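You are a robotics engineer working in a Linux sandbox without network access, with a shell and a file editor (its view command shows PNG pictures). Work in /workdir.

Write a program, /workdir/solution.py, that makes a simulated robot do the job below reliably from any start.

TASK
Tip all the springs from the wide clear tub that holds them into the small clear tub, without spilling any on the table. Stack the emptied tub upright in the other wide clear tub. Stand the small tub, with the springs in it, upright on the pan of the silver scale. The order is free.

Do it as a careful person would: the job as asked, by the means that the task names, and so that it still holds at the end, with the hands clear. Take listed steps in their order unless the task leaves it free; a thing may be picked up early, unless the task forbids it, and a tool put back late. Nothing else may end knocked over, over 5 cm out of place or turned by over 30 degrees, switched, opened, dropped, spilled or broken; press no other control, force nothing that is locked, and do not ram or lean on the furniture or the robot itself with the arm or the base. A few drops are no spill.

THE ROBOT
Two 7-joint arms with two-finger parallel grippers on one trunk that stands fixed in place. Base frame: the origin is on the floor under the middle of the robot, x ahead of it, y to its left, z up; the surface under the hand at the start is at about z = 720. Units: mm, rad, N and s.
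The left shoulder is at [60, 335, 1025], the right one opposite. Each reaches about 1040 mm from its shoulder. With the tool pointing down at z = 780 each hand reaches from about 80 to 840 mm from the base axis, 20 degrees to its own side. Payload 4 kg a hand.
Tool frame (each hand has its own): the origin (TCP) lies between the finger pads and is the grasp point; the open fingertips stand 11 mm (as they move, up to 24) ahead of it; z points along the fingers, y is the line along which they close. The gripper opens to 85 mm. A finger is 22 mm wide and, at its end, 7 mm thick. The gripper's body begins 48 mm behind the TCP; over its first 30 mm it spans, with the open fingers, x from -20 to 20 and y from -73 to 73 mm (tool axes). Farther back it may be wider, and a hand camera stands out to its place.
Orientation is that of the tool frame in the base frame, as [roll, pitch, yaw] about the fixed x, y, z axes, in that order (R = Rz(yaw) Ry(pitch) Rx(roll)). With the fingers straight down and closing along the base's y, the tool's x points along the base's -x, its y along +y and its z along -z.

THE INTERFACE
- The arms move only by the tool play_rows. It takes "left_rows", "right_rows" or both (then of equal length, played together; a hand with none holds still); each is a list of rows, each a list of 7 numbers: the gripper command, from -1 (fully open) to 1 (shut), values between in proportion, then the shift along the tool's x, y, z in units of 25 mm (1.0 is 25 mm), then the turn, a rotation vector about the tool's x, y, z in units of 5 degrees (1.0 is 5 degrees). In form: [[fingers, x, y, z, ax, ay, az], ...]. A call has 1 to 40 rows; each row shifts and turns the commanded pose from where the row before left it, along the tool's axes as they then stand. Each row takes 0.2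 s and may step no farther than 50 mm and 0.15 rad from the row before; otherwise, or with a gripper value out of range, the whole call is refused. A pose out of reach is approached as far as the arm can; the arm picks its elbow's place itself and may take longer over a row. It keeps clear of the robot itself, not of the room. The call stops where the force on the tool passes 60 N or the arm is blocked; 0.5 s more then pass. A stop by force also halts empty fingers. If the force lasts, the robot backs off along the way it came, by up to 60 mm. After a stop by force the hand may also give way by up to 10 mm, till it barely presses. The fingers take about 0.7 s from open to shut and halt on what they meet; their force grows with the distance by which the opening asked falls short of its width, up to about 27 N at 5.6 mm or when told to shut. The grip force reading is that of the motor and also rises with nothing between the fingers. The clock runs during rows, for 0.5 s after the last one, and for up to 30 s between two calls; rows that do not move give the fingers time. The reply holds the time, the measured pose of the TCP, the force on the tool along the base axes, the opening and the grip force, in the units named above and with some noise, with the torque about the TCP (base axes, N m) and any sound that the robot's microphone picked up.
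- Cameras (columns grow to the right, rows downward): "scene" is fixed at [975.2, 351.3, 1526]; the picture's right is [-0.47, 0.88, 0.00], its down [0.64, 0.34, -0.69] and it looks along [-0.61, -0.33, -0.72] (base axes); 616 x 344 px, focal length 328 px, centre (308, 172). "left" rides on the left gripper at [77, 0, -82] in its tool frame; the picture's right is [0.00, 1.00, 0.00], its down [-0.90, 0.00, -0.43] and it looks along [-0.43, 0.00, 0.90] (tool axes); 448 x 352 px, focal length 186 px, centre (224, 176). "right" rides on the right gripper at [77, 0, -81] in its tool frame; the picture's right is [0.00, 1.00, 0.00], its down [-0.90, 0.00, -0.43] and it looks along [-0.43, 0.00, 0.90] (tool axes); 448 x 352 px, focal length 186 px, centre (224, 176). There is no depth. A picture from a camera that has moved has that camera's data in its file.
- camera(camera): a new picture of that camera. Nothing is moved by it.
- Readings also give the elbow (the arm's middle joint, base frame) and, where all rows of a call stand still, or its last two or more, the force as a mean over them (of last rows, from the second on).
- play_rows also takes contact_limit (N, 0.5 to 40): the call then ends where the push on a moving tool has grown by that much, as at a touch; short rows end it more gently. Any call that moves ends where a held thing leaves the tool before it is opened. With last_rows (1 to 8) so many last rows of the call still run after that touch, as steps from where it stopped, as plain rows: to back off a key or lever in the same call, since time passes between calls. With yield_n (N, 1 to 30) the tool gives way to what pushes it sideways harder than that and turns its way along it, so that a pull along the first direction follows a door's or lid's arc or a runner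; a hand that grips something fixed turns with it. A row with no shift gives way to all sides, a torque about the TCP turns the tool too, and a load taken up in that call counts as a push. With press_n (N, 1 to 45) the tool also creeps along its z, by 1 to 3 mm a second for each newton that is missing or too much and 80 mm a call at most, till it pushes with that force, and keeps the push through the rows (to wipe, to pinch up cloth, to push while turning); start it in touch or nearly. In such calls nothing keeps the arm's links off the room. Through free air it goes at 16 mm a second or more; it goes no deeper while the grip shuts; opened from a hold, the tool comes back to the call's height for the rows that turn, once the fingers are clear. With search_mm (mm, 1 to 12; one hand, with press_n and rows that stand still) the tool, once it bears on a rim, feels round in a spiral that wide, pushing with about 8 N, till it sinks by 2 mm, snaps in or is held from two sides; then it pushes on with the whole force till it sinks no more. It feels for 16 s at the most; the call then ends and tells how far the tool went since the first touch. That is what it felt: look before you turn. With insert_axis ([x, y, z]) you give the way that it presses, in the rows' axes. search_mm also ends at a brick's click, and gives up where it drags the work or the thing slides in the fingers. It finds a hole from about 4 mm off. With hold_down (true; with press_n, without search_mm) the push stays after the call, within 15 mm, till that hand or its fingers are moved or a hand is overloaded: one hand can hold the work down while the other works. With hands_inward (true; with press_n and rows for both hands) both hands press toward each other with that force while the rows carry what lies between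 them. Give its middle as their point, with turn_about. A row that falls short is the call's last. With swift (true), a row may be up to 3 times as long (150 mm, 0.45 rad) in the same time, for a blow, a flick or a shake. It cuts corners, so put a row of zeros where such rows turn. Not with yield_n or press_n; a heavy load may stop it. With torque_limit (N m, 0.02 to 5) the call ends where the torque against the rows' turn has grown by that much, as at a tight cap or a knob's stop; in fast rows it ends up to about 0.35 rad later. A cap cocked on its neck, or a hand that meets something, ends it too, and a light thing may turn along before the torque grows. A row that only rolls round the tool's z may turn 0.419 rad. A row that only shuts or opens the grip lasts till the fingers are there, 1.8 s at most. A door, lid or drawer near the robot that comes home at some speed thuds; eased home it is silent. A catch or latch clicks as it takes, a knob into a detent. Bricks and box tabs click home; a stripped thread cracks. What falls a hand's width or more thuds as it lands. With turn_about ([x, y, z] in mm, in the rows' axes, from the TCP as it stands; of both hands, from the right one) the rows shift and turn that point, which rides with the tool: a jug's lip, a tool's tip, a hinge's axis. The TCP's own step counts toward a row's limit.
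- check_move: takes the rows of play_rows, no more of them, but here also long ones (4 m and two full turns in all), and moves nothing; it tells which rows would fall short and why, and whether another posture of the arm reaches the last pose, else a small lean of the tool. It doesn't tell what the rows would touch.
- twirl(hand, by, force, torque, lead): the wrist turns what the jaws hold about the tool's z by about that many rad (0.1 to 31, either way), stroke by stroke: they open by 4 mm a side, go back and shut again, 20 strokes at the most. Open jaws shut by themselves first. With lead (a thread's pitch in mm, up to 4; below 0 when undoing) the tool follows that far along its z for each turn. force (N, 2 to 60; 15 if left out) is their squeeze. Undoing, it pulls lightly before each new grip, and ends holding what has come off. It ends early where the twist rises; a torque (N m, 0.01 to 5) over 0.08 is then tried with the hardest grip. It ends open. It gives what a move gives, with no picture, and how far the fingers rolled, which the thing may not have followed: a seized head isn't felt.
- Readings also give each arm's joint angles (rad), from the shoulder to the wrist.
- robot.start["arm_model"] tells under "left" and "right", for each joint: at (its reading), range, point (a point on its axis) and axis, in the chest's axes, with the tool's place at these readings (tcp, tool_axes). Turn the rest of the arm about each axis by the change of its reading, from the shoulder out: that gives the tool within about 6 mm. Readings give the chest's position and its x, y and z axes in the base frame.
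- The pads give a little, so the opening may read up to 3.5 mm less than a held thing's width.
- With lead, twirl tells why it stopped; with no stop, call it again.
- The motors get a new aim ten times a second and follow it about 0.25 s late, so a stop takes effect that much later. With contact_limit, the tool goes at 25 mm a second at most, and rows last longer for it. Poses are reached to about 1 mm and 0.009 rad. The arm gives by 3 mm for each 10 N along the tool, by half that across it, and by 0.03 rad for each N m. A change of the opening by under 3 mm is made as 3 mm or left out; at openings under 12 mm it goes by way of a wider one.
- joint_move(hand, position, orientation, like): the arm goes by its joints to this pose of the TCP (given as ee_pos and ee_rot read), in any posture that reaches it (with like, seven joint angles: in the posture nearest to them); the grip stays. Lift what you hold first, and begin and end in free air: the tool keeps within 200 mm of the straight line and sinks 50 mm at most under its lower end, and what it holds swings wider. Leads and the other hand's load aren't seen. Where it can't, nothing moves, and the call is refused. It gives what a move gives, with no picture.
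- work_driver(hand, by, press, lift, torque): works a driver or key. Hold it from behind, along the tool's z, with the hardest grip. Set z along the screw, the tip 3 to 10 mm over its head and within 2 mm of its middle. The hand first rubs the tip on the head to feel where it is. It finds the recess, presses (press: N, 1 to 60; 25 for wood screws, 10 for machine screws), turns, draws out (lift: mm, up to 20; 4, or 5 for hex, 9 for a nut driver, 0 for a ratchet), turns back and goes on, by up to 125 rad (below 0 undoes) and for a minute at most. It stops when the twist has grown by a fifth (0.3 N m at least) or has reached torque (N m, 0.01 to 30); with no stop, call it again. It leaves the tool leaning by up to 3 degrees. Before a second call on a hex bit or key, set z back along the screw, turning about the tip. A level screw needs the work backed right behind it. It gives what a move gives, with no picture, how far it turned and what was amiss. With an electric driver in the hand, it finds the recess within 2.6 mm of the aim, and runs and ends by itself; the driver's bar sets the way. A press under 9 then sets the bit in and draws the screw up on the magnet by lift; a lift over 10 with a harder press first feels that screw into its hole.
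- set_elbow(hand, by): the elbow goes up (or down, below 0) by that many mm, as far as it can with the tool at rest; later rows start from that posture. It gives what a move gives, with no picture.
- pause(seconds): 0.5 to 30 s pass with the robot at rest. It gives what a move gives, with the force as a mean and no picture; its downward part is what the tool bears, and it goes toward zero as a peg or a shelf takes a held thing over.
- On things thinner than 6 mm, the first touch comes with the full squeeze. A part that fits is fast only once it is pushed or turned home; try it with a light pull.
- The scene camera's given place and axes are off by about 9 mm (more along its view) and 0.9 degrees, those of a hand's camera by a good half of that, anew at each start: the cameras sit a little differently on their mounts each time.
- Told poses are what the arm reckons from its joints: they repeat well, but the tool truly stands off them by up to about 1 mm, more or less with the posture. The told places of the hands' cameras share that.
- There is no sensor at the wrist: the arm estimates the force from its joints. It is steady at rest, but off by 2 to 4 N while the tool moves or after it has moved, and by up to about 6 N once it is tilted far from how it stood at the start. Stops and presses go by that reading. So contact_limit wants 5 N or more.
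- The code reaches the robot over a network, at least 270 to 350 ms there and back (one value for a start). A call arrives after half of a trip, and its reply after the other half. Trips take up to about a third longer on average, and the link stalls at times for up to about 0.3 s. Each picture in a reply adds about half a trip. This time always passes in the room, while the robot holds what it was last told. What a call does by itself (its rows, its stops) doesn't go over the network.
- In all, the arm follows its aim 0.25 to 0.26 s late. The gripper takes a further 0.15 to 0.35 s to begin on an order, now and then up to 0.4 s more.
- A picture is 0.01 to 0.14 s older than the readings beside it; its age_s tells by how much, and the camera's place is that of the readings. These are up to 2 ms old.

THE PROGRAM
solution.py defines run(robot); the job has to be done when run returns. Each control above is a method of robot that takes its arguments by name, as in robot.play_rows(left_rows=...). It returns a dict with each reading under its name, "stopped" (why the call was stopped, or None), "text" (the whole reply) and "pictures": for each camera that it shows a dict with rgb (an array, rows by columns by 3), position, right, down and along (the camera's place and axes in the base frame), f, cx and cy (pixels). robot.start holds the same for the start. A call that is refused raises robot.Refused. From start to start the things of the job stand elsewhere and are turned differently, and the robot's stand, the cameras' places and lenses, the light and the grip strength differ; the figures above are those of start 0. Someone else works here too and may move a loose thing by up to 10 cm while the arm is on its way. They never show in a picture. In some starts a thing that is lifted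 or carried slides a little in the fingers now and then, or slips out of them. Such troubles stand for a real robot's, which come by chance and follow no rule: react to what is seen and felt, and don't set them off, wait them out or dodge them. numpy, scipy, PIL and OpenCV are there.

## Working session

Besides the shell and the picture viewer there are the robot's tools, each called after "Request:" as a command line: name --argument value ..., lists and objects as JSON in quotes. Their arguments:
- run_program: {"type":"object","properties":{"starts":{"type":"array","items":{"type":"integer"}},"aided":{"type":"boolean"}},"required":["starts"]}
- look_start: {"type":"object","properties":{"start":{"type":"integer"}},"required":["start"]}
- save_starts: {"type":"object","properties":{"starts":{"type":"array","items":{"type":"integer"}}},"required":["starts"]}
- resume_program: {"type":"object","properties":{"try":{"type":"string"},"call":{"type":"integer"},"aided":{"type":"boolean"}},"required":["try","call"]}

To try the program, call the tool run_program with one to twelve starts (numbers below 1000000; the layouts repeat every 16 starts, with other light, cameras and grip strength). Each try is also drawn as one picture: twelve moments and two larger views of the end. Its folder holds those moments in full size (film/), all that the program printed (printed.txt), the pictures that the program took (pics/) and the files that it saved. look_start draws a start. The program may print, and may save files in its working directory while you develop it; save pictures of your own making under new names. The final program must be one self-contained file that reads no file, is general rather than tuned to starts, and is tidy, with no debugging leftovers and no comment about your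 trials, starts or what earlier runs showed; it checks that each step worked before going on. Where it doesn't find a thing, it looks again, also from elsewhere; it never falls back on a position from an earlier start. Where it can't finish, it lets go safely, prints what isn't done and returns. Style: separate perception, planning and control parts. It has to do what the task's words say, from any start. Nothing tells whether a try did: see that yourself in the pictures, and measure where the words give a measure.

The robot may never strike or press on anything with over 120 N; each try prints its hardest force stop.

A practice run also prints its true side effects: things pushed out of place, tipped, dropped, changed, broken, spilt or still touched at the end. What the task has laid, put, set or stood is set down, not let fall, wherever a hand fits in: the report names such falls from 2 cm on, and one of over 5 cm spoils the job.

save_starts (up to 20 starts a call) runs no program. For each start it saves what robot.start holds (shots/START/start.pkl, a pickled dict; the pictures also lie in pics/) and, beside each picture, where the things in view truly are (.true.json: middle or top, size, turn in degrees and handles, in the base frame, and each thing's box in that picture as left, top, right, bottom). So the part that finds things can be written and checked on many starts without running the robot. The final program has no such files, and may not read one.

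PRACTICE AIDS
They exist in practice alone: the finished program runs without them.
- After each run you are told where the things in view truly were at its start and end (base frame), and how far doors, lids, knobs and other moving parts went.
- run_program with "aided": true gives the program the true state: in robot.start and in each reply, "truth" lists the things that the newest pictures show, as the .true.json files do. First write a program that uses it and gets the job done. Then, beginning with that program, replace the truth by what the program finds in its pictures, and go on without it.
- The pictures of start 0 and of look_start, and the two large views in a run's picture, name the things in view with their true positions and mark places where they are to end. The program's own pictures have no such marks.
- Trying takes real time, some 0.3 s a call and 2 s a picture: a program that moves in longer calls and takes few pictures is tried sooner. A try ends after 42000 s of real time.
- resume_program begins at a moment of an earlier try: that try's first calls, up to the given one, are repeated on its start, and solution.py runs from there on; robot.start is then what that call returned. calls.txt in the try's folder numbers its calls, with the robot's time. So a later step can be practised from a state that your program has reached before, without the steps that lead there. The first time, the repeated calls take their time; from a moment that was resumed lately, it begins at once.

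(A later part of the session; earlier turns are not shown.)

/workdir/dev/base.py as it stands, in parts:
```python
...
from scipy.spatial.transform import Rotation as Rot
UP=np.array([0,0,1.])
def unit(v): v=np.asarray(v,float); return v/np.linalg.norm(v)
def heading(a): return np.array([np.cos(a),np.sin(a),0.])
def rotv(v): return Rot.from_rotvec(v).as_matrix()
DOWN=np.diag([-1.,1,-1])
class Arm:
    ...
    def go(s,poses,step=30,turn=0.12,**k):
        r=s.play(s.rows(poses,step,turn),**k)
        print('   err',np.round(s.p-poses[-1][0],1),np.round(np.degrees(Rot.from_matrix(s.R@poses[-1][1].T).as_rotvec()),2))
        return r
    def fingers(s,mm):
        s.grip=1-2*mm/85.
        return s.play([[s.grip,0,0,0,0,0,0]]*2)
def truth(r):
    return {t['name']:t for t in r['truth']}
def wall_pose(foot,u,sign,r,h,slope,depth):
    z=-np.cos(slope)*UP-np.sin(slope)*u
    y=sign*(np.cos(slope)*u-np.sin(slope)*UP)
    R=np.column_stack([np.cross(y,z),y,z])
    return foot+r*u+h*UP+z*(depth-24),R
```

View /tmp/m.png

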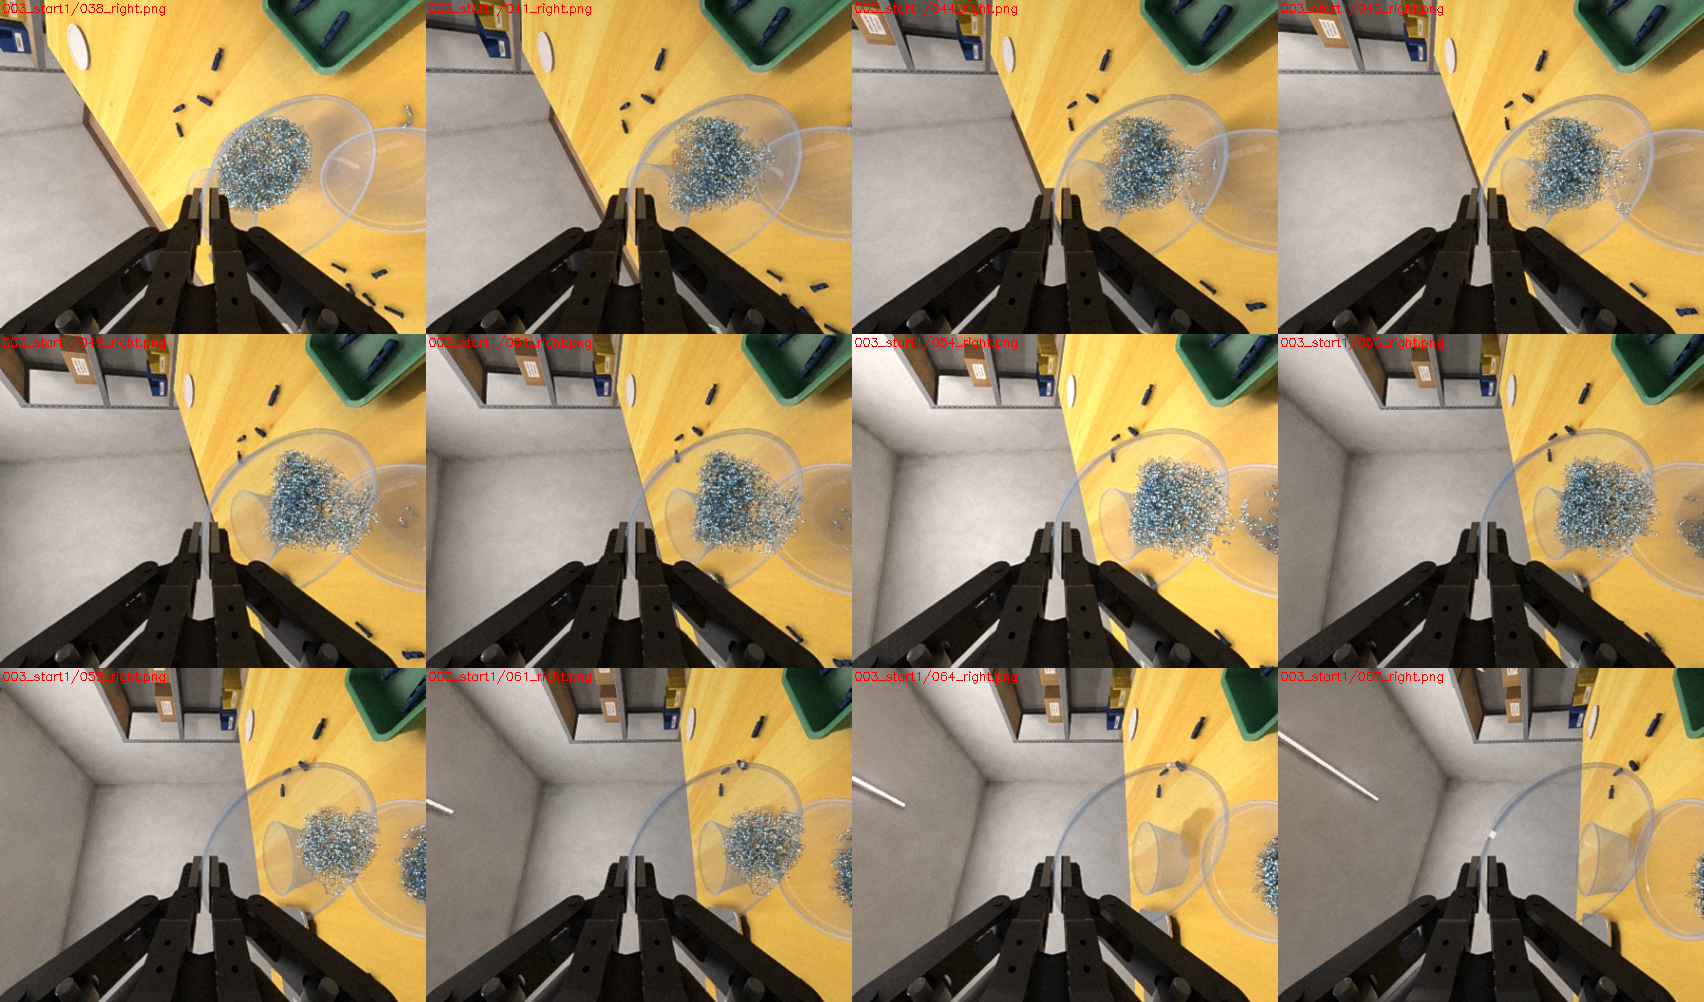

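View /workdir/runs/003_start1/film.png

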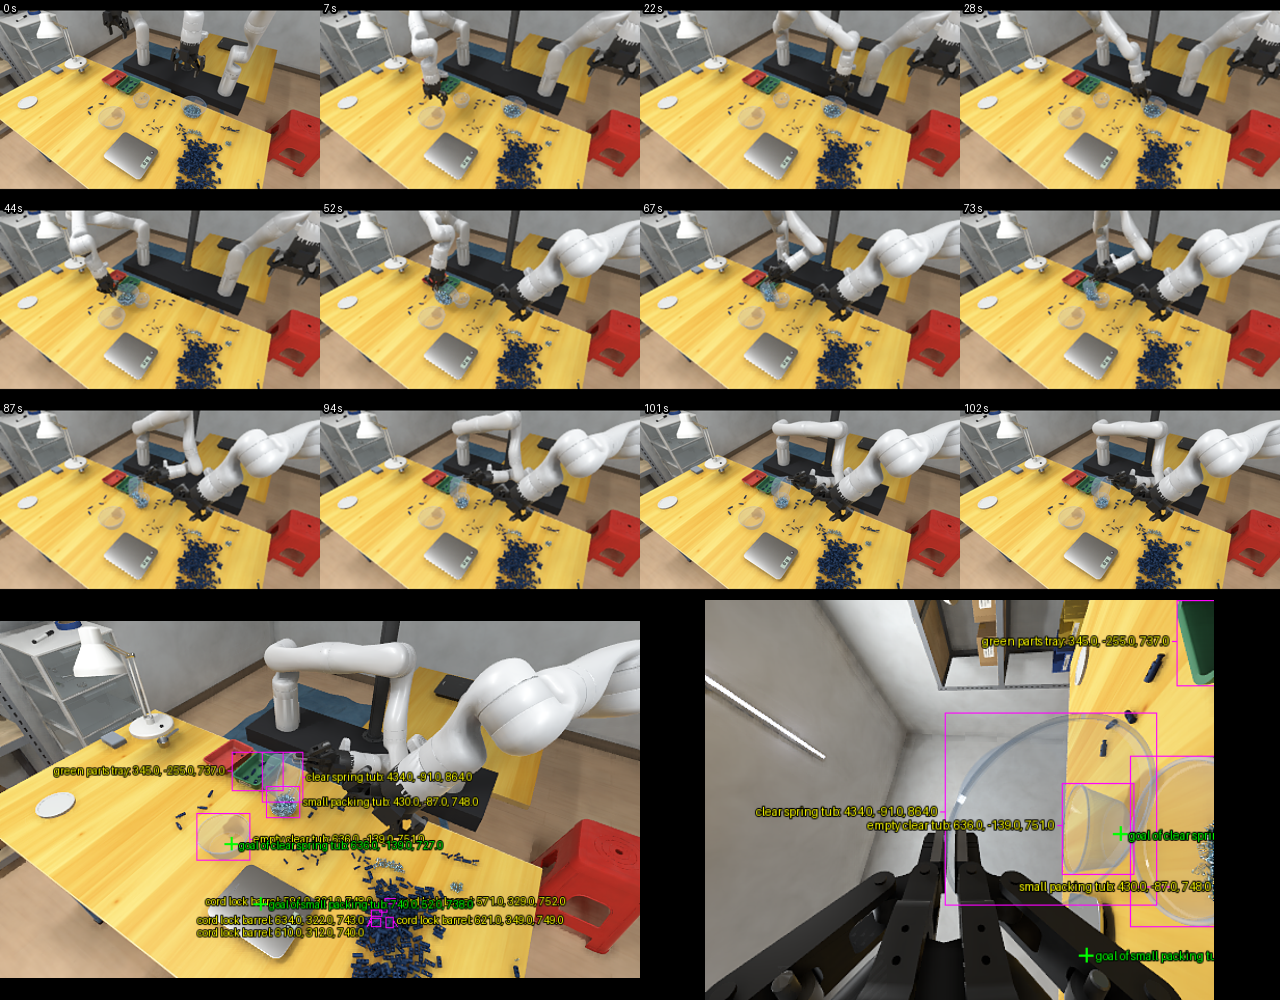

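```bash
cd /workdir; cat > /tmp/ov.py <<'E'
import pickle,numpy as np,cv2
def proj(c,P):
    d=P-c['position']; z=d@c['along']
    return np.stack([c['cx']+c['f']*(d@c['right'])/z,c['cy']+c['f']*(d@c['down'])/z],-1)
a=np.linspace(0,2*np.pi,48,endpoint=False)
def draw(c,xy,rings,box,S):
    x0,y0,x1,y1=box
    im=cv2.resize(c['rgb'][y0:y1,x0:x1,::-1],None,fx=S,fy=S,interpolation=cv2.INTER_CUBIC)
    for r,h in rings:
        for p in proj(c,np.stack([xy[0]+r*np.cos(a),xy[1]+r*np.sin(a),720+h+0*a],-1)):
            cv2.circle(im,(int((p[0]-x0)*S),int((p[1]-y0)*S)),1,(0,0,255),-1)
    return im
s=[r['pictures'] for r in pickle.load(open('runs/002_start1/shots.pkl','rb'))]
t=[r['pictures'] for r in pickle.load(open('runs/003_start1/shots.pkl','rb'))]
c=t[-1]['left']; q=proj(c,np.array([430,-87,760.])).astype(int)
c2=t[-2]['scene']; q2=proj(c2,np.array([430,-87,760.])).astype(int)
ims=[draw(s[1]['right'],(636,-139),[(69,61),(43,0)],(150,170,300,290),4),draw(s[3]['right'],(430,-87),[(48,55),(34,0)],(150,170,300,290),4),
draw(c,(430,-87),[(48,55),(34,0)],(q[0]-37,q[1]-30,q[0]+38,q[1]+30),8),draw(c2,(430,-87),[(48,55),(34,0)],(q2[0]-37,q2[1]-30,q2[0]+38,q2[1]+30),8)]
cv2.imwrite('/tmp/m.png',np.vstack([np.hstack(ims[:2]),np.hstack(ims[2:])]))
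E
python3 /tmp/ov.py
```

```text
Traceback (most recent call last):
  File "/tmp/ov.py", line 18, in <module>
    draw(c,(430,-87),[(48,55),(34,0)],(q[0]-37,q[1]-30,q[0]+38,q[1]+30),8),draw(c2,(430,-87),[(48,55),(34,0)],(q2[0]-37,q2[1]-30,q2[0]+38,q2[1]+30),8)]
    ~~~~^^^^^^^^^^^^^^^^^^^^^^^^^^^^^^^^^^^^^^^^^^^^^^^^^^^^^^^^^^^^^^^^^^
  File "/tmp/ov.py", line 8, in draw
    im=cv2.resize(c['rgb'][y0:y1,x0:x1,::-1],None,fx=S,fy=S,interpolation=cv2.INTER_CUBIC)
cv2.error: OpenCV(4.12.0) /io/opencv/modules/imgproc/src/resize.cpp:4208: error: (-215:Assertion failed) !ssize.empty() in function 'resize'
```

View /tmp/m.png

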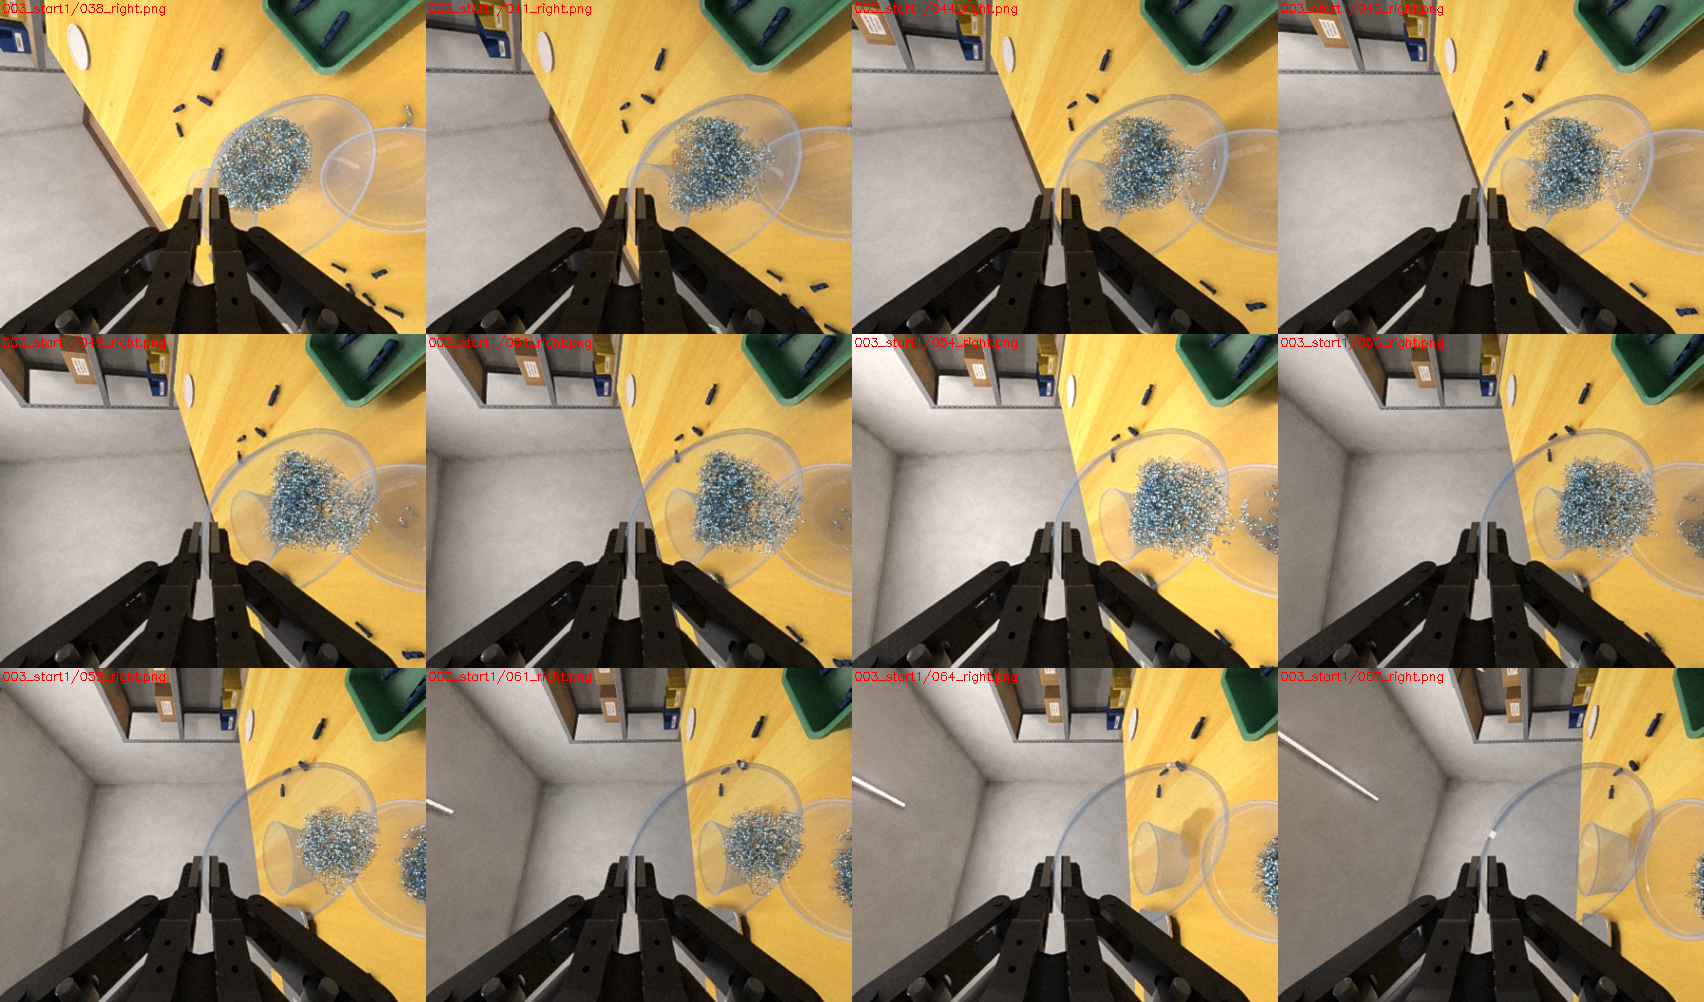

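```bash
cd /workdir; rm /tmp/m.png; sed -i "s/^c2=/q=np.maximum(q,[37,30]); c2=/" /tmp/ov.py; python3 /tmp/ov.py
```

```text
(no output)
```

View /tmp/m.png

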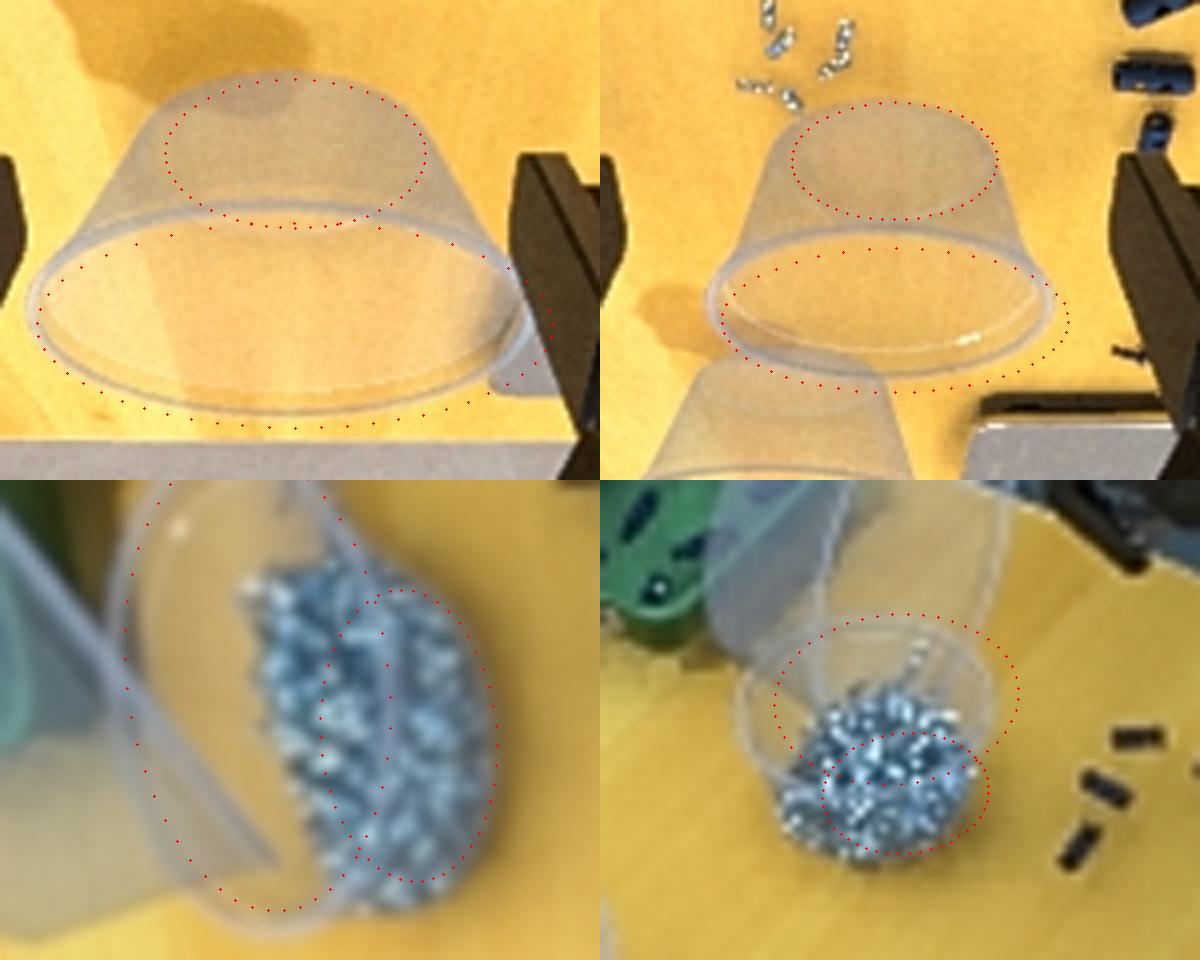

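```bash
cd /workdir; cat dev/base.py - > solution.py <<'E'
def run(robot):
    L,R=Arm(robot,'left'),Arm(robot,'right')
    shots=[]; T=truth(robot.start)
    NA,NB,NC='clear spring tub','small packing tub','empty clear tub'
    def snap(label,c='right'):
        r=robot.camera(camera=c); r['label']=label; shots.append(r); t=truth(r); T.update(t)
        print('SNAP',label,[(n[:7],t[n]['centre'],t[n]['tilt']) for n in (NA,NB,NC) if n in t]); return r
    foot=lambda n:np.array([*T[n]['centre'][:2],720.])
    def yaw(a): return rotv([0,0,np.radians(a)])@DOWN
    def frame(u): return np.column_stack([u,np.cross(UP,u),UP])
    def pick(n,hd,r,h,slope,depth):
        u=heading(np.radians(hd))
        for k in range(4):
            f=foot(n); p,Q=wall_pose(f,u,-1,r,h,np.radians(slope),depth)
            R.grip=1-2*30/85
            R.go([(p-Q[:,2]*90,Q)]); snap('hover '+n)
            if np.linalg.norm(foot(n)-f)>3: continue
            R.go([(p-Q[:,2]*30,Q)],step=15); snap('near '+n)
            if np.linalg.norm(foot(n)-f)>3: continue
            R.go([(p,Q)],step=8); snap('at '+n)
            if np.linalg.norm(foot(n)-f)>3: R.go([(p-Q[:,2]*90,Q)]); continue
            R.fingers(0); snap('gripped '+n)
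            F=frame(u); hold=F.T@(p-f-UP*h),F.T@Q
            R.go([(p+UP*25,Q)],step=5); snap('lifted '+n)
            if R.r['right_opening']>2: return hold
            R.fingers(30); R.go([(p-Q[:,2]*90,Q)]); snap('again')
    def held(hold,c,G): return c+G@hold[0],G@hold[1]
    try:
        L.go([([330,520,1150],yaw(45))])
        for i,(c,a) in enumerate([((350,-100,1130),0),((480,-170,1110),-90),((650,-50,1110),-170),((430,130,1110),-70)]):
            Q=yaw(a); R.go([(np.array(c)-Q@[77,0,-82],Q)],step=40,turn=.14); snap('survey%d'%i)
        snap('scene','scene')
        hold=pick(NA,225,70,62,22,17)
        R.go([(R.p+UP*50,R.R)],step=10)
        u=heading(np.pi/2)
        def pose(th):
            G=frame(u)@rotv([0,-np.radians(th),0])
            h=min(66,34/np.tan(np.radians(min(22+th,90))))
            lip=foot(NB)+UP*(56+5+h+max(0,th-112))+15*u
            return held(hold,lip+73*G[:,0],G)
        R.go([pose(0)],step=20,turn=.1); snap('pour0')
        last=0
        for th in [30,55,70,80,90,100,110,122]:
            R.go([pose(t) for t in np.linspace(last,th,int((th-last)/(2 if th<60 else .5))+1)[1:]]); last=th
            snap('pour%d'%th)
        R.go([pose(t) for t in np.linspace(120,0,25)]); snap('back')
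        G=frame(heading(np.radians(190)))
        R.go([held(hold,foot(NC)+UP*(62+80),G)]); snap('stack above')
        R.go([held(hold,foot(NC)+UP*(62+75),G),held(hold,foot(NC)+UP*(62+35),G)],step=10); snap('stack in')
        R.go([held(hold,foot(NC)+UP*(62+20),G)],step=3,contact_limit=6); snap('stack low')
        R.fingers(20); snap('stack open')
        R.go([(R.p-R.R[:,2]*90,R.R)],step=15); snap('stack done')
        hold=pick(NB,200,46,56,10,16)
        R.go([(R.p+UP*55,R.R)],step=10)
        P=np.array(T['small scale pan']['top']); G=frame(heading(np.radians(205)))
        R.go([held(hold,P+UP*(56+60),G)],step=20); snap('scale above')
        R.go([held(hold,P+UP*(56+10),G)],step=10); snap('scale near')
        R.go([held(hold,P+UP*(56-3),G)],step=2,contact_limit=5); snap('scale on')
        R.fingers(20); snap('scale open')
        R.go([(R.p-R.R[:,2]*60,R.R),(R.p+[-80,-30,160],R.R)],step=15); snap('scale done')
        snap('scene end','scene')
    finally:
        pickle.dump(shots,open('shots.pkl','wb'))
E
python3 - <<'E'
s=open('/workdir/solution.py').read()
s=s.replace("UP=np.array","_log=open('log.txt','w')\ndef print(*a): _log.write(' '.join(map(str,a))+'\\n'); _log.flush()\nUP=np.array",1)
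open('/workdir/solution.py','w').write(s)
E
cp solution.py dev/aided1.py
```

```text
(no output)
```

Request:
run_program --starts '[0,6]' --aided true

```text
start 0: the program ran to its end; ended at 131 s after 73 calls; force stops 0; side effects: none; picture: runs/004_start0/film.png
truly, at the start (base frame, mm): clear spring tub middle [258.0, 248.0, 751.0], turned 78.0 degrees; small packing tub middle [380.0, -87.0, 748.0], turned -180.0 degrees; empty clear tub middle [580.0, -167.0, 751.0], turned -41.0 degrees; small scale pan top [690.0, 52.0, 738.0], turned -180.0 degrees; cord lock barrel middle [401.0, 197.0, 725.0], turned 165.0 degrees; cord lock barrel middle [444.0, 239.0, 725.0], turned -123.0 degrees; cord lock barrel middle [463.0, 254.0, 725.0], turned -46.0 degrees; cord lock barrel middle [483.0, 253.0, 725.0], turned 14.0 degrees; cord lock barrel middle [495.0, 287.0, 731.0], turned 115.0 degrees; cord lock barrel middle [363.0, 2.0, 725.0], turned -85.0 degrees; cord lock barrel middle [502.0, 326.0, 750.0], turned 127.0 degrees; cord lock barrel middle [475.0, 286.0, 725.0], turned -37.0 degrees; cord lock barrel middle [465.0, 294.0, 725.0], turned -26.0 degrees; cord lock barrel middle [514.0, 304.0, 737.0], turned -25.0 degrees; cord lock barrel middle [521.0, 329.0, 752.0], turned -160.0 degrees; cord lock barrel middle [290.0, 70.0, 725.0], turned -180.0 degrees
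truly, at the end (base frame, mm): clear spring tub middle [582.0, -166.0, 776.0], turned 45.0 degrees; small packing tub middle [691.0, 53.0, 766.0], turned -175.0 degrees; empty clear tub middle [581.0, -167.0, 751.0], turned -42.0 degrees; small scale pan top [690.0, 52.0, 738.0], turned 180.0 degrees; cord lock plunger middle [544.0, 35.0, 723.0], turned 155.0 degrees; cord lock plunger middle [498.0, 37.0, 723.0], turned -136.0 degrees; cord lock plunger middle [544.0, 84.0, 723.0], turned -132.0 degrees; cord lock plunger middle [503.0, 76.0, 723.0], turned -8.0 degrees; cord lock plunger middle [488.0, 92.0, 723.0], turned 8.0 degrees; cord lock plunger middle [453.0, 50.0, 723.0], turned 111.0 degrees; small scale middle [690.0, 70.0, 729.0], turned 180.0 degrees; cord lock plunger middle [501.0, 111.0, 723.0], turned -67.0 degrees; small scale tare button middle [635.0, 156.0, 739.0], slid to -0.0 (shut 0.0, open 2.0); cord lock plunger middle [469.0, 110.0, 723.0], turned -127.0 degrees; cord lock barrel middle [363.0, 2.0, 725.0], turned -85.0 degrees; cord lock barrel middle [330.0, -6.0, 725.0], turned -5.0 degrees
truly, parts that move: cord lock button slides from 0 (shut) to 5 (open) mm: -0 at the start, -0 to -0 on the way, -0 at the end; small scale tare button slides from 0 (shut) to 2 (open) mm: -0 at the start, -0 to -0 on the way, -0 at the end

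start 6: the program ran to its end; ended at 132 s after 73 calls; force stops 0; side effects: spilled 1 ml, and the words allow no drop; picture: runs/004_start6/film.png
truly, at the start (base frame, mm): clear spring tub middle [361.0, 208.0, 751.0], turned 122.0 degrees; small packing tub middle [480.0, -138.0, 748.0], turned 180.0 degrees; empty clear tub middle [736.0, -204.0, 751.0], turned 162.0 degrees; small scale pan top [790.0, 2.0, 738.0], turned 180.0 degrees; finished cord lock middle [395.0, -285.0, 729.0], turned 62.0 degrees; finished cord lock middle [438.0, -285.0, 729.0], turned 108.0 degrees; green parts tray middle [395.0, -305.0, 737.0], turned -178.0 degrees; finished cord lock middle [351.0, -285.0, 729.0], turned -113.0 degrees; cord lock barrel middle [501.0, 147.0, 725.0], turned 165.0 degrees; finished cord lock middle [438.0, -325.0, 729.0], turned 77.0 degrees; finished cord lock middle [395.0, -325.0, 729.0], turned 107.0 degrees; cord lock barrel middle [390.0, 20.0, 725.0], turned 180.0 degrees; cord lock barrel middle [397.0, -61.0, 725.0], turned -145.0 degrees; finished cord lock middle [351.0, -325.0, 729.0], turned -107.0 degrees; cord lock barrel middle [430.0, -56.0, 725.0], turned -5.0 degrees; cord lock barrel middle [463.0, -48.0, 725.0], turned -85.0 degrees
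truly, at the end (base frame, mm): clear spring tub middle [737.0, -204.0, 775.0], turned 95.0 degrees; small packing tub middle [790.0, 6.0, 766.0], turned -172.0 degrees; empty clear tub middle [737.0, -203.0, 751.0], turned 162.0 degrees; small scale pan top [790.0, 2.0, 738.0], turned 180.0 degrees; cord lock plunger middle [644.0, -15.0, 723.0], turned 155.0 degrees; cord lock plunger middle [598.0, -13.0, 723.0], turned -136.0 degrees; cord lock plunger middle [644.0, 34.0, 723.0], turned -133.0 degrees; cord lock plunger middle [603.0, 25.0, 723.0], turned -8.0 degrees; cord lock plunger middle [588.0, 42.0, 723.0], turned 8.0 degrees; cord lock plunger middle [553.0, 0.0, 723.0], turned 111.0 degrees; small scale middle [790.0, 20.0, 729.0], turned 180.0 degrees; cord lock plunger middle [601.0, 61.0, 723.0], turned -67.0 degrees; small scale tare button middle [735.0, 106.0, 739.0], slid to -0.0 (shut 0.0, open 2.0); cord lock plunger middle [569.0, 60.0, 723.0], turned -127.0 degrees; cord lock barrel middle [463.0, -48.0, 725.0], turned -85.0 degrees; cord lock barrel middle [430.0, -56.0, 725.0], turned -5.0 degrees
truly, parts that move: small scale tare button slides from 0 (shut) to 2 (open) mm: -0 at the start, -0 to -0 on the way, -0 at the end; cord lock button slides from 0 (shut) to 5 (open) mm: -0 at the start, -0 to -0 on the way, -0 at the end
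```

```bash
cd /workdir; grep -B2 "SNAP \(gripped\|lifted\|pour\|stack\|scale\)" runs/004_start6/log.txt | grep -v "^--" | cut -c1-210 | sed 's/\.0,/,/g; s/\.0\]/]/g'
cat > dev/show.py <<'E'
import sys,cv2,numpy as np,pickle,re
# usage: show.py cols scale regex run...
cols,sc,rx=int(sys.argv[1]),float(sys.argv[2]),sys.argv[3]
ims=[]
for run in sys.argv[4:]:
  for i,r in enumerate(pickle.load(open(f'runs/{run}/shots.pkl','rb'))):
    if re.search(rx,f"{i}:{r['label']}"):
        im=list(r['pictures'].values())[0]['rgb'][...,::-1]
        im=cv2.resize(im,(int(448*sc),int(352*sc)),interpolation=cv2.INTER_CUBIC if sc>=1 else cv2.INTER_AREA)
        cv2.putText(im,f"{run} {i}:{r['label']}",(2,12),0,0.4,(0,0,255),1); ims.append(im)
while len(ims)%cols: ims.append(ims[0]*0)
cv2.imwrite('/tmp/m.png',np.vstack([np.hstack(ims[i:i+cols]) for i in range(0,len(ims),cols)]))
E
python3 dev/show.py 4 0.8 "survey|stack (above|low|done)|scale done" 004_start6
```

```text
SNAP at clear spring tub [('clear s', [361, 208, 751], 0), ('small p', [480, -138, 748], 0), ('empty c', [736, -204, 751], 0)]
t 26.6 [309.4, 155.6, 787.7] [2.759, -0.002, 2.358] F [-0.6, 0.2, 1.1] M [-0.02, 0.03, -0.03] o 4.0 34.9 q [0.984, 0.737, -0.279, 1.878, 1.084, 0.365, 0.204] None []
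SNAP gripped clear spring tub [('clear s', [363, 212, 763], 9), ('small p', [480, -138, 748], 0), ('empty c', [736, -204, 751], 0)]
t 29.2 [309.4, 157.1, 814.1] [2.759, -0.002, 2.358] F [-1.8, 1.1, 0.1] M [-0.2, -0.08, -0.18] o 4.0 34.9 q [0.93, 0.696, -0.361, 1.859, 1.005, 0.438, 0.297] None []
   err [-0.2  0.5  0.6] [0.03 0.14 0.1 ]
SNAP lifted clear spring tub [('clear s', [363, 213, 789], 9), ('small p', [480, -138, 748], 0), ('empty c', [736, -204, 751], 0)]
t 37.1 [480, 22, 855] [2.758, -0.007, 0.002] F [-0.3, 2.4, -0.6] M [-0.33, 0.11, 0.01] o 3.6 34.8 q [0.864, 0.942, 0.054, 1.052, 0.22, 1.431, -0.887] None []
   err [ 0.  -0.6  1.5] [ 0.02 -0.4   0.11]
SNAP pour0 [('clear s', [481, -57, 830], 12), ('small p', [480, -138, 748], 0), ('empty c', [736, -204, 751], 0)]
t 41.5 [480.2, 0.5, 886.1] [-3.007, 0, -0.006] F [-1.7, 1, -0.7] M [-0.16, -0.05, -0.11] o 3.6 35.1 q [0.497, 0.637, -0.168, 1.518, -0.01, 0.911, -0.628] None []
   err [0.2 0.6 0.1] [-0.29  0.   -0.34]
SNAP pour30 [('clear s', [481, -56, 825], 17), ('small p', [480, -138, 748], 0), ('empty c', [736, -204, 751], 0)]
t 45.2 [479.5, -45, 911.2] [-2.566, 0.002, -0.002] F [-0.1, 0.1, -0.5] M [-0.05, 0.27, -0.05] o 3.6 35.0 q [-0.105, 0.595, -0.55, 1.805, -0.408, 0.653, -0.03] None []
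   err [-0.5 -0.2 -0.7] [-0.02  0.11 -0.11]
SNAP pour55 [('clear s', [481, -70, 832], 42), ('small p', [480, -138, 748], 0), ('empty c', [736, -204, 751], 0)]
t 52.6 [480.1, -78.5, 920.1] [-2.3, 0.001, 0.002] F [-3, 1.4, -2.3] M [0.08, -0.11, -0.31] o 3.6 34.5 q [-0.471, 0.744, -0.792, 1.888, -0.579, 0.632, 0.33] None []
   err [0.1 0.8 0. ] [0.22 0.06 0.11]
SNAP pour70 [('clear s', [482, -83, 837], 57), ('small p', [480, -138, 748], 0), ('empty c', [736, -204, 751], 0)]
t 57.9 [480.4, -104.4, 926.9] [-2.128, 0, 0.001] F [-1.4, 0.4, -1.6] M [0.01, 0.06, -0.11] o 3.6 35.0 q [-0.654, 0.88, -0.89, 1.909, -0.625, 0.672, 0.504] None []
   err [ 0.4 -0.3  1.4] [0.07 0.   0.06]
SNAP pour80 [('clear s', [482, -95, 844], 67), ('small p', [480, -138, 748], 0), ('empty c', [736, -204, 751], 0)]
t 63.2 [480.1, -130.1, 927.1] [-1.96, 0, 0.002] F [-4.3, 0.7, -1.2] M [-0.26, 0.08, -0.6] o 3.6 35.3 q [-0.789, 1.044, -0.948, 1.902, -0.611, 0.73, 0.618] None []
   err [ 0.1 -0.6  0.5] [-0.3  -0.    0.11]
SNAP pour90 [('clear s', [482, -107, 847], 76), ('small p', [480, -138, 748], 0), ('empty c', [736, -204, 751], 0)]
t 68.6 [480.3, -155.8, 924.7] [-1.777, 0, -0.004] F [-4.6, 0.1, -1] M [-0.14, 0.14, -0.54] o 3.6 34.6 q [-0.883, 1.215, -0.96, 1.866, -0.6, 0.829, 0.723] None []
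   err [ 0.3 -1.1  1.4] [ 0.19 -0.   -0.23]
SNAP pour100 [('clear s', [482, -118, 850], 87), ('small p', [480, -138, 748], 0), ('empty c', [736, -204, 751], 0)]
t 73.9 [479.6, -179, 916.2] [-1.607, -0.002, 0.002] F [-5, -1.8, -2.5] M [0.17, 0.33, -0.7] o 3.6 34.8 q [-0.937, 1.375, -0.946, 1.796, -0.574, 0.955, 0.794] None []
   err [-0.4 -0.1  0.6] [-0.07 -0.11  0.11]
SNAP pour110 [('clear s', [482, -130, 849], 96), ('small p', [480, -138, 748], 0), ('empty c', [736, -204, 751], 0)]
t 80.0 [479.5, -206.2, 911.7] [-1.394, 0, 0] F [-4.2, 0.1, -0.3] M [-0.08, 0.26, -0.44] o 3.6 34.7 q [-0.979, 1.552, -0.937, 1.698, -0.559, 1.124, 0.845] None []
   err [-0.5 -0.5  0.6] [0.13 0.   0.  ]
SNAP pour122 [('clear s', [482, -144, 857], 109), ('small p', [480, -138, 748], 0), ('empty c', [736, -204, 751], 0)]
t 91.1 [663.8, -216, 867.2] [2.76, 0.002, 1.745] F [0, 1.3, -1.9] M [-0.25, 0.1, -0.09] o 3.6 34.3 q [-0.113, 0.726, -0.496, 1.595, 0.648, 0.578, 1.042] None []
   err [-0.7  0.6 -1.3] [-0.14  0.11 -0.02]
SNAP stack above [('clear s', [744, -201, 846], 16), ('small p', [480, -138, 748], 0), ('empty c', [736, -204, 751], 0)]
t 93.4 [664.9, -216.7, 823] [2.76, 0.002, 1.745] F [-0.1, -0.1, 1.5] M [-0.04, 0.16, -0.03] o 3.6 33.9 q [-0.072, 0.785, -0.422, 1.63, 0.7, 0.471, 0.984] None []
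   err [ 0.4 -0.1 -0.5] [-0.14  0.11 -0.02]
SNAP stack in [('clear s', [745, -201, 802], 16), ('small p', [480, -138, 748], 0), ('empty c', [736, -204, 751], 0)]
t 95.9 [664.9, -216.6, 808.4] [2.759, -0.007, 1.745] F [-1.5, 0.2, 3.1] M [-0.07, -0.17, -0.01] o 3.6 34.2 q [-0.066, 0.808, -0.405, 1.639, 0.712, 0.435, 0.972] None []
   err [ 0.4  0.  -0.1] [ 0.38  0.15 -0.02]
SNAP stack low [('clear s', [745, -201, 790], 19), ('small p', [480, -138, 748], 0), ('empty c', [738, -203, 751], 1)]
t 98.2 [664.9, -216.6, 808.5] [2.759, -0.007, 1.745] F [-0.6, 0, 2.3] M [-0.09, 0.03, 0.02] o 20.0 0.1 q [-0.066, 0.808, -0.405, 1.637, 0.712, 0.436, 0.972] None []
SNAP stack open [('clear s', [737, -204, 775], 2), ('small p', [480, -138, 748], 0), ('empty c', [737, -203, 751], 0)]
t 100.9 [631, -223.7, 893.1] [2.756, -0.005, 1.745] F [-0.2, -0.2, -0.1] M [-0.06, 0.03, -0.02] o 20.0 0.0 q [-0.166, 0.63, -0.536, 1.693, 0.614, 0.572, 1.052] None []
   err [-0.9 -0.7  1.1] [-0.08 -0.19 -0.  ]
SNAP stack done [('clear s', [737, -204, 775], 2), ('small p', [480, -138, 748], 0), ('empty c', [737, -203, 751], 0)]
SNAP at small packing tub [('clear s', [737, -204, 775], 2), ('small p', [480, -138, 748], 0), ('empty c', [737, -203, 751], 0)]
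t 110.6 [434.8, -154.8, 784] [2.969, 0, 1.915] F [-2, 0.1, 1.4] M [0.01, -0.16, -0.1] o 5.2 36.4 q [0.182, 0.625, -0.368, 2.124, 0.768, 0.339, 0.731] None []
SNAP gripped small packing tub [('clear s', [737, -204, 775], 2), ('small p', [480, -138, 748], 0), ('empty c', [737, -203, 751], 0)]
t 112.9 [436, -153.5, 809.5] [2.964, 0.007, 1.923] F [-0.1, 3.1, -0.9] M [-0.45, 0.05, -0.2] o 5.2 36.4 q [0.124, 0.576, -0.452, 2.105, 0.71, 0.421, 0.792] None []
   err [0.5 0.7 0.6] [-0.32 -0.3   0.18]
SNAP lifted small packing tub [('clear s', [737, -204, 775], 2), ('small p', [482, -134, 766], 3), ('empty c', [737, -203, 751], 0)]
t 119.9 [746, -17.1, 860.9] [2.967, 0, 2.004] F [-2.3, -1.7, -1.1] M [0.04, -0.26, 0.05] o 5.2 36.8 q [0.316, 1.215, -0.593, 0.468, 0.576, 1.36, 1.431] None []
   err [-1.1  0.9 -1. ] [ 0.   -0.   -0.18]
SNAP scale above [('clear s', [737, -204, 775], 2), ('small p', [790, 6, 817], 4), ('empty c', [737, -203, 751], 0)]
t 122.3 [746.3, -18.7, 811.6] [2.967, 0, 2.011] F [0.7, 1.1, 1.5] M [-0.23, 0.23, 0.07] o 5.2 36.3 q [0.297, 1.251, -0.579, 0.553, 0.581, 1.248, 1.414] None []
   err [-0.8 -0.7 -0.3] [ 0.   -0.    0.22]
SNAP scale near [('clear s', [737, -204, 775], 2), ('small p', [790, 5, 768], 4), ('empty c', [737, -203, 751], 0)]
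t 124.4 [747.3, -18.5, 810.8] [2.963, 0.002, 2.009] F [-0.9, 2.6, 2] M [-0.47, 0.02, 0.03] o 5.2 36.7 q [0.297, 1.25, -0.578, 0.559, 0.581, 1.241, 1.41] stopped in row 4 (right hand): the force on the tool ch
   err [ 0.2 -0.5 11.9] [-0.01 -0.26  0.11]
SNAP scale on [('clear s', [737, -204, 775], 2), ('small p', [791, 5, 768], 4), ('empty c', [737, -203, 751], 0)]
t 126.5 [747.4, -18.4, 810.7] [2.969, -0.005, 2.009] F [-1.7, 0, 0] M [-0.06, -0.13, 0.06] o 20.0 0.0 q [0.297, 1.257, -0.581, 0.543, 0.578, 1.253, 1.417] None []
SNAP scale open [('clear s', [737, -204, 775], 2), ('small p', [790, 6, 766], 0), ('empty c', [737, -203, 751], 0)]
t 130.5 [666.9, -48.9, 970.6] [2.969, -0.005, 2.009] F [0.2, 1.6, 0.1] M [-0.31, 0.21, 0.02] o 20.0 0.2 q [0.202, 0.88, -0.621, 0.876, 0.503, 1.328, 1.335] None []
   err [-0.5 -0.5 -0.1] [0. 0. 0.]
SNAP scale done [('clear s', [737, -204, 775], 2), ('small p', [790, 6, 766], 0), ('empty c', [737, -203, 751], 0)]
```

View /tmp/m.png

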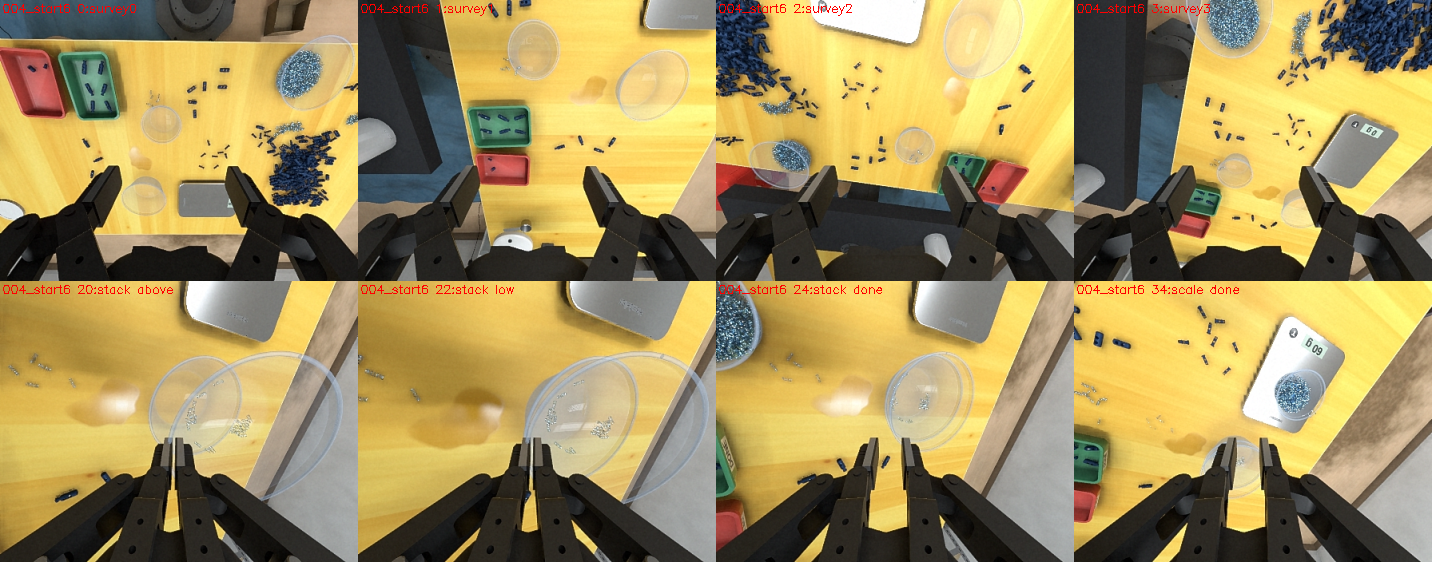

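```bash
cd /workdir; grep -B2 "SNAP \(gripped c\|lifted c\|pour0\|pour122\|stack [ald]\)" runs/004_start0/log.txt | grep -o " o [0-9.]* [0-9.]*\|SNAP[^)]*)" | tr '\n' ' '
python3 - <<'E'
s=open('/workdir/dev/base.py').read()
s=s.replace("UP=np.array","_log=open('log.txt','w'); out=print\ndef print(*a): _log.write(' '.join(map(str,a))+'\\n'); _log.flush()\nUP=np.array",1)
open('/workdir/dev/base.py','w').write(s)
E
cat dev/base.py - > solution.py <<'E'
def run(robot):
    L,R=Arm(robot,'left'),Arm(robot,'right')
    shots=[]; T=truth(robot.start)
    NA,NB,NC='clear spring tub','small packing tub','empty clear tub'
    def snap(label,c='right'):
        r=robot.camera(camera=c); r['label']=label; shots.append(r); T.update(truth(r)); return r
    foot=lambda n:np.array([*T[n]['centre'][:2],720.])
    def yaw(a): return rotv([0,0,np.radians(a)])@DOWN
    def st(n): return f"tilt {T[n]['tilt']} o {R.r['right_opening']} c {np.round(R.R.T@(np.array(T[n]['centre'])-R.p)).astype(int)}"
    L.go([([330,520,1150],yaw(45))])
    for n,r,h,cases in [(NA,70,62,[(17,15,225),(21,15,225),(21,15,231),(25,15,225),(25,15,231),(30,15,225),(30,15,231),(35,17,225)]),(NB,46,56,[(16,10,200),(21,10,200),(21,10,207),(26,10,200),(32,10,200)])]:
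      for depth,slope,hd in cases:
        u=heading(np.radians(hd)); p,Q=wall_pose(foot(n),u,-1,r,h,np.radians(slope),depth)
        R.grip=1-2*30/85
        R.go([(p-Q[:,2]*60,Q)]); R.go([(p,Q)],step=10); R.fingers(0); snap('g'); a=st(n)
        R.go([(p+UP*25,Q)],step=5); snap('l'); b=st(n)
        R.go([(p+UP*60,Q),(p+UP*90,rotv(-0.3*np.cross(UP,u))@Q),(p+UP*60+u*40,Q),(p+UP*60,rotv([0,0,.5])@Q),(p+UP*40,Q)],step=15,turn=.08); robot.pause(seconds=3); snap('m'); c=st(n)
        out(n[:7],depth,slope,hd,'|',a,'|',b,'|',c)
        R.go([(p+UP*1,Q)],step=5); R.fingers(30); R.go([(p-Q[:,2]*60,Q)]); snap('r')
    pickle.dump(shots,open('shots.pkl','wb'))
E
```

```text
SNAP at clear spring tub [('clear s', [258.0, 248.0, 751.0], 0)  o 4.0 23.3 SNAP gripped clear spring tub [('clear s', [261.0, 252.0, 764.0], 10)  o 4.0 23.0 SNAP lifted clear spring tub [('clear s', [261.0, 252.0, 788.0], 9)  o 4.0 23.1 SNAP pour0 [('clear s', [381.0, -4.0, 827.0], 9)  o 4.0 23.5 SNAP pour122 [('clear s', [380.0, -90.0, 859.0], 112)  o 4.0 23.4 SNAP stack above [('clear s', [585.0, -164.0, 842.0], 9)  o 4.0 23.0 SNAP stack low [('clear s', [585.0, -165.0, 783.0], 10)  o 19.9 0.1 SNAP stack done [('clear s', [582.0, -166.0, 776.0], 3) 
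```

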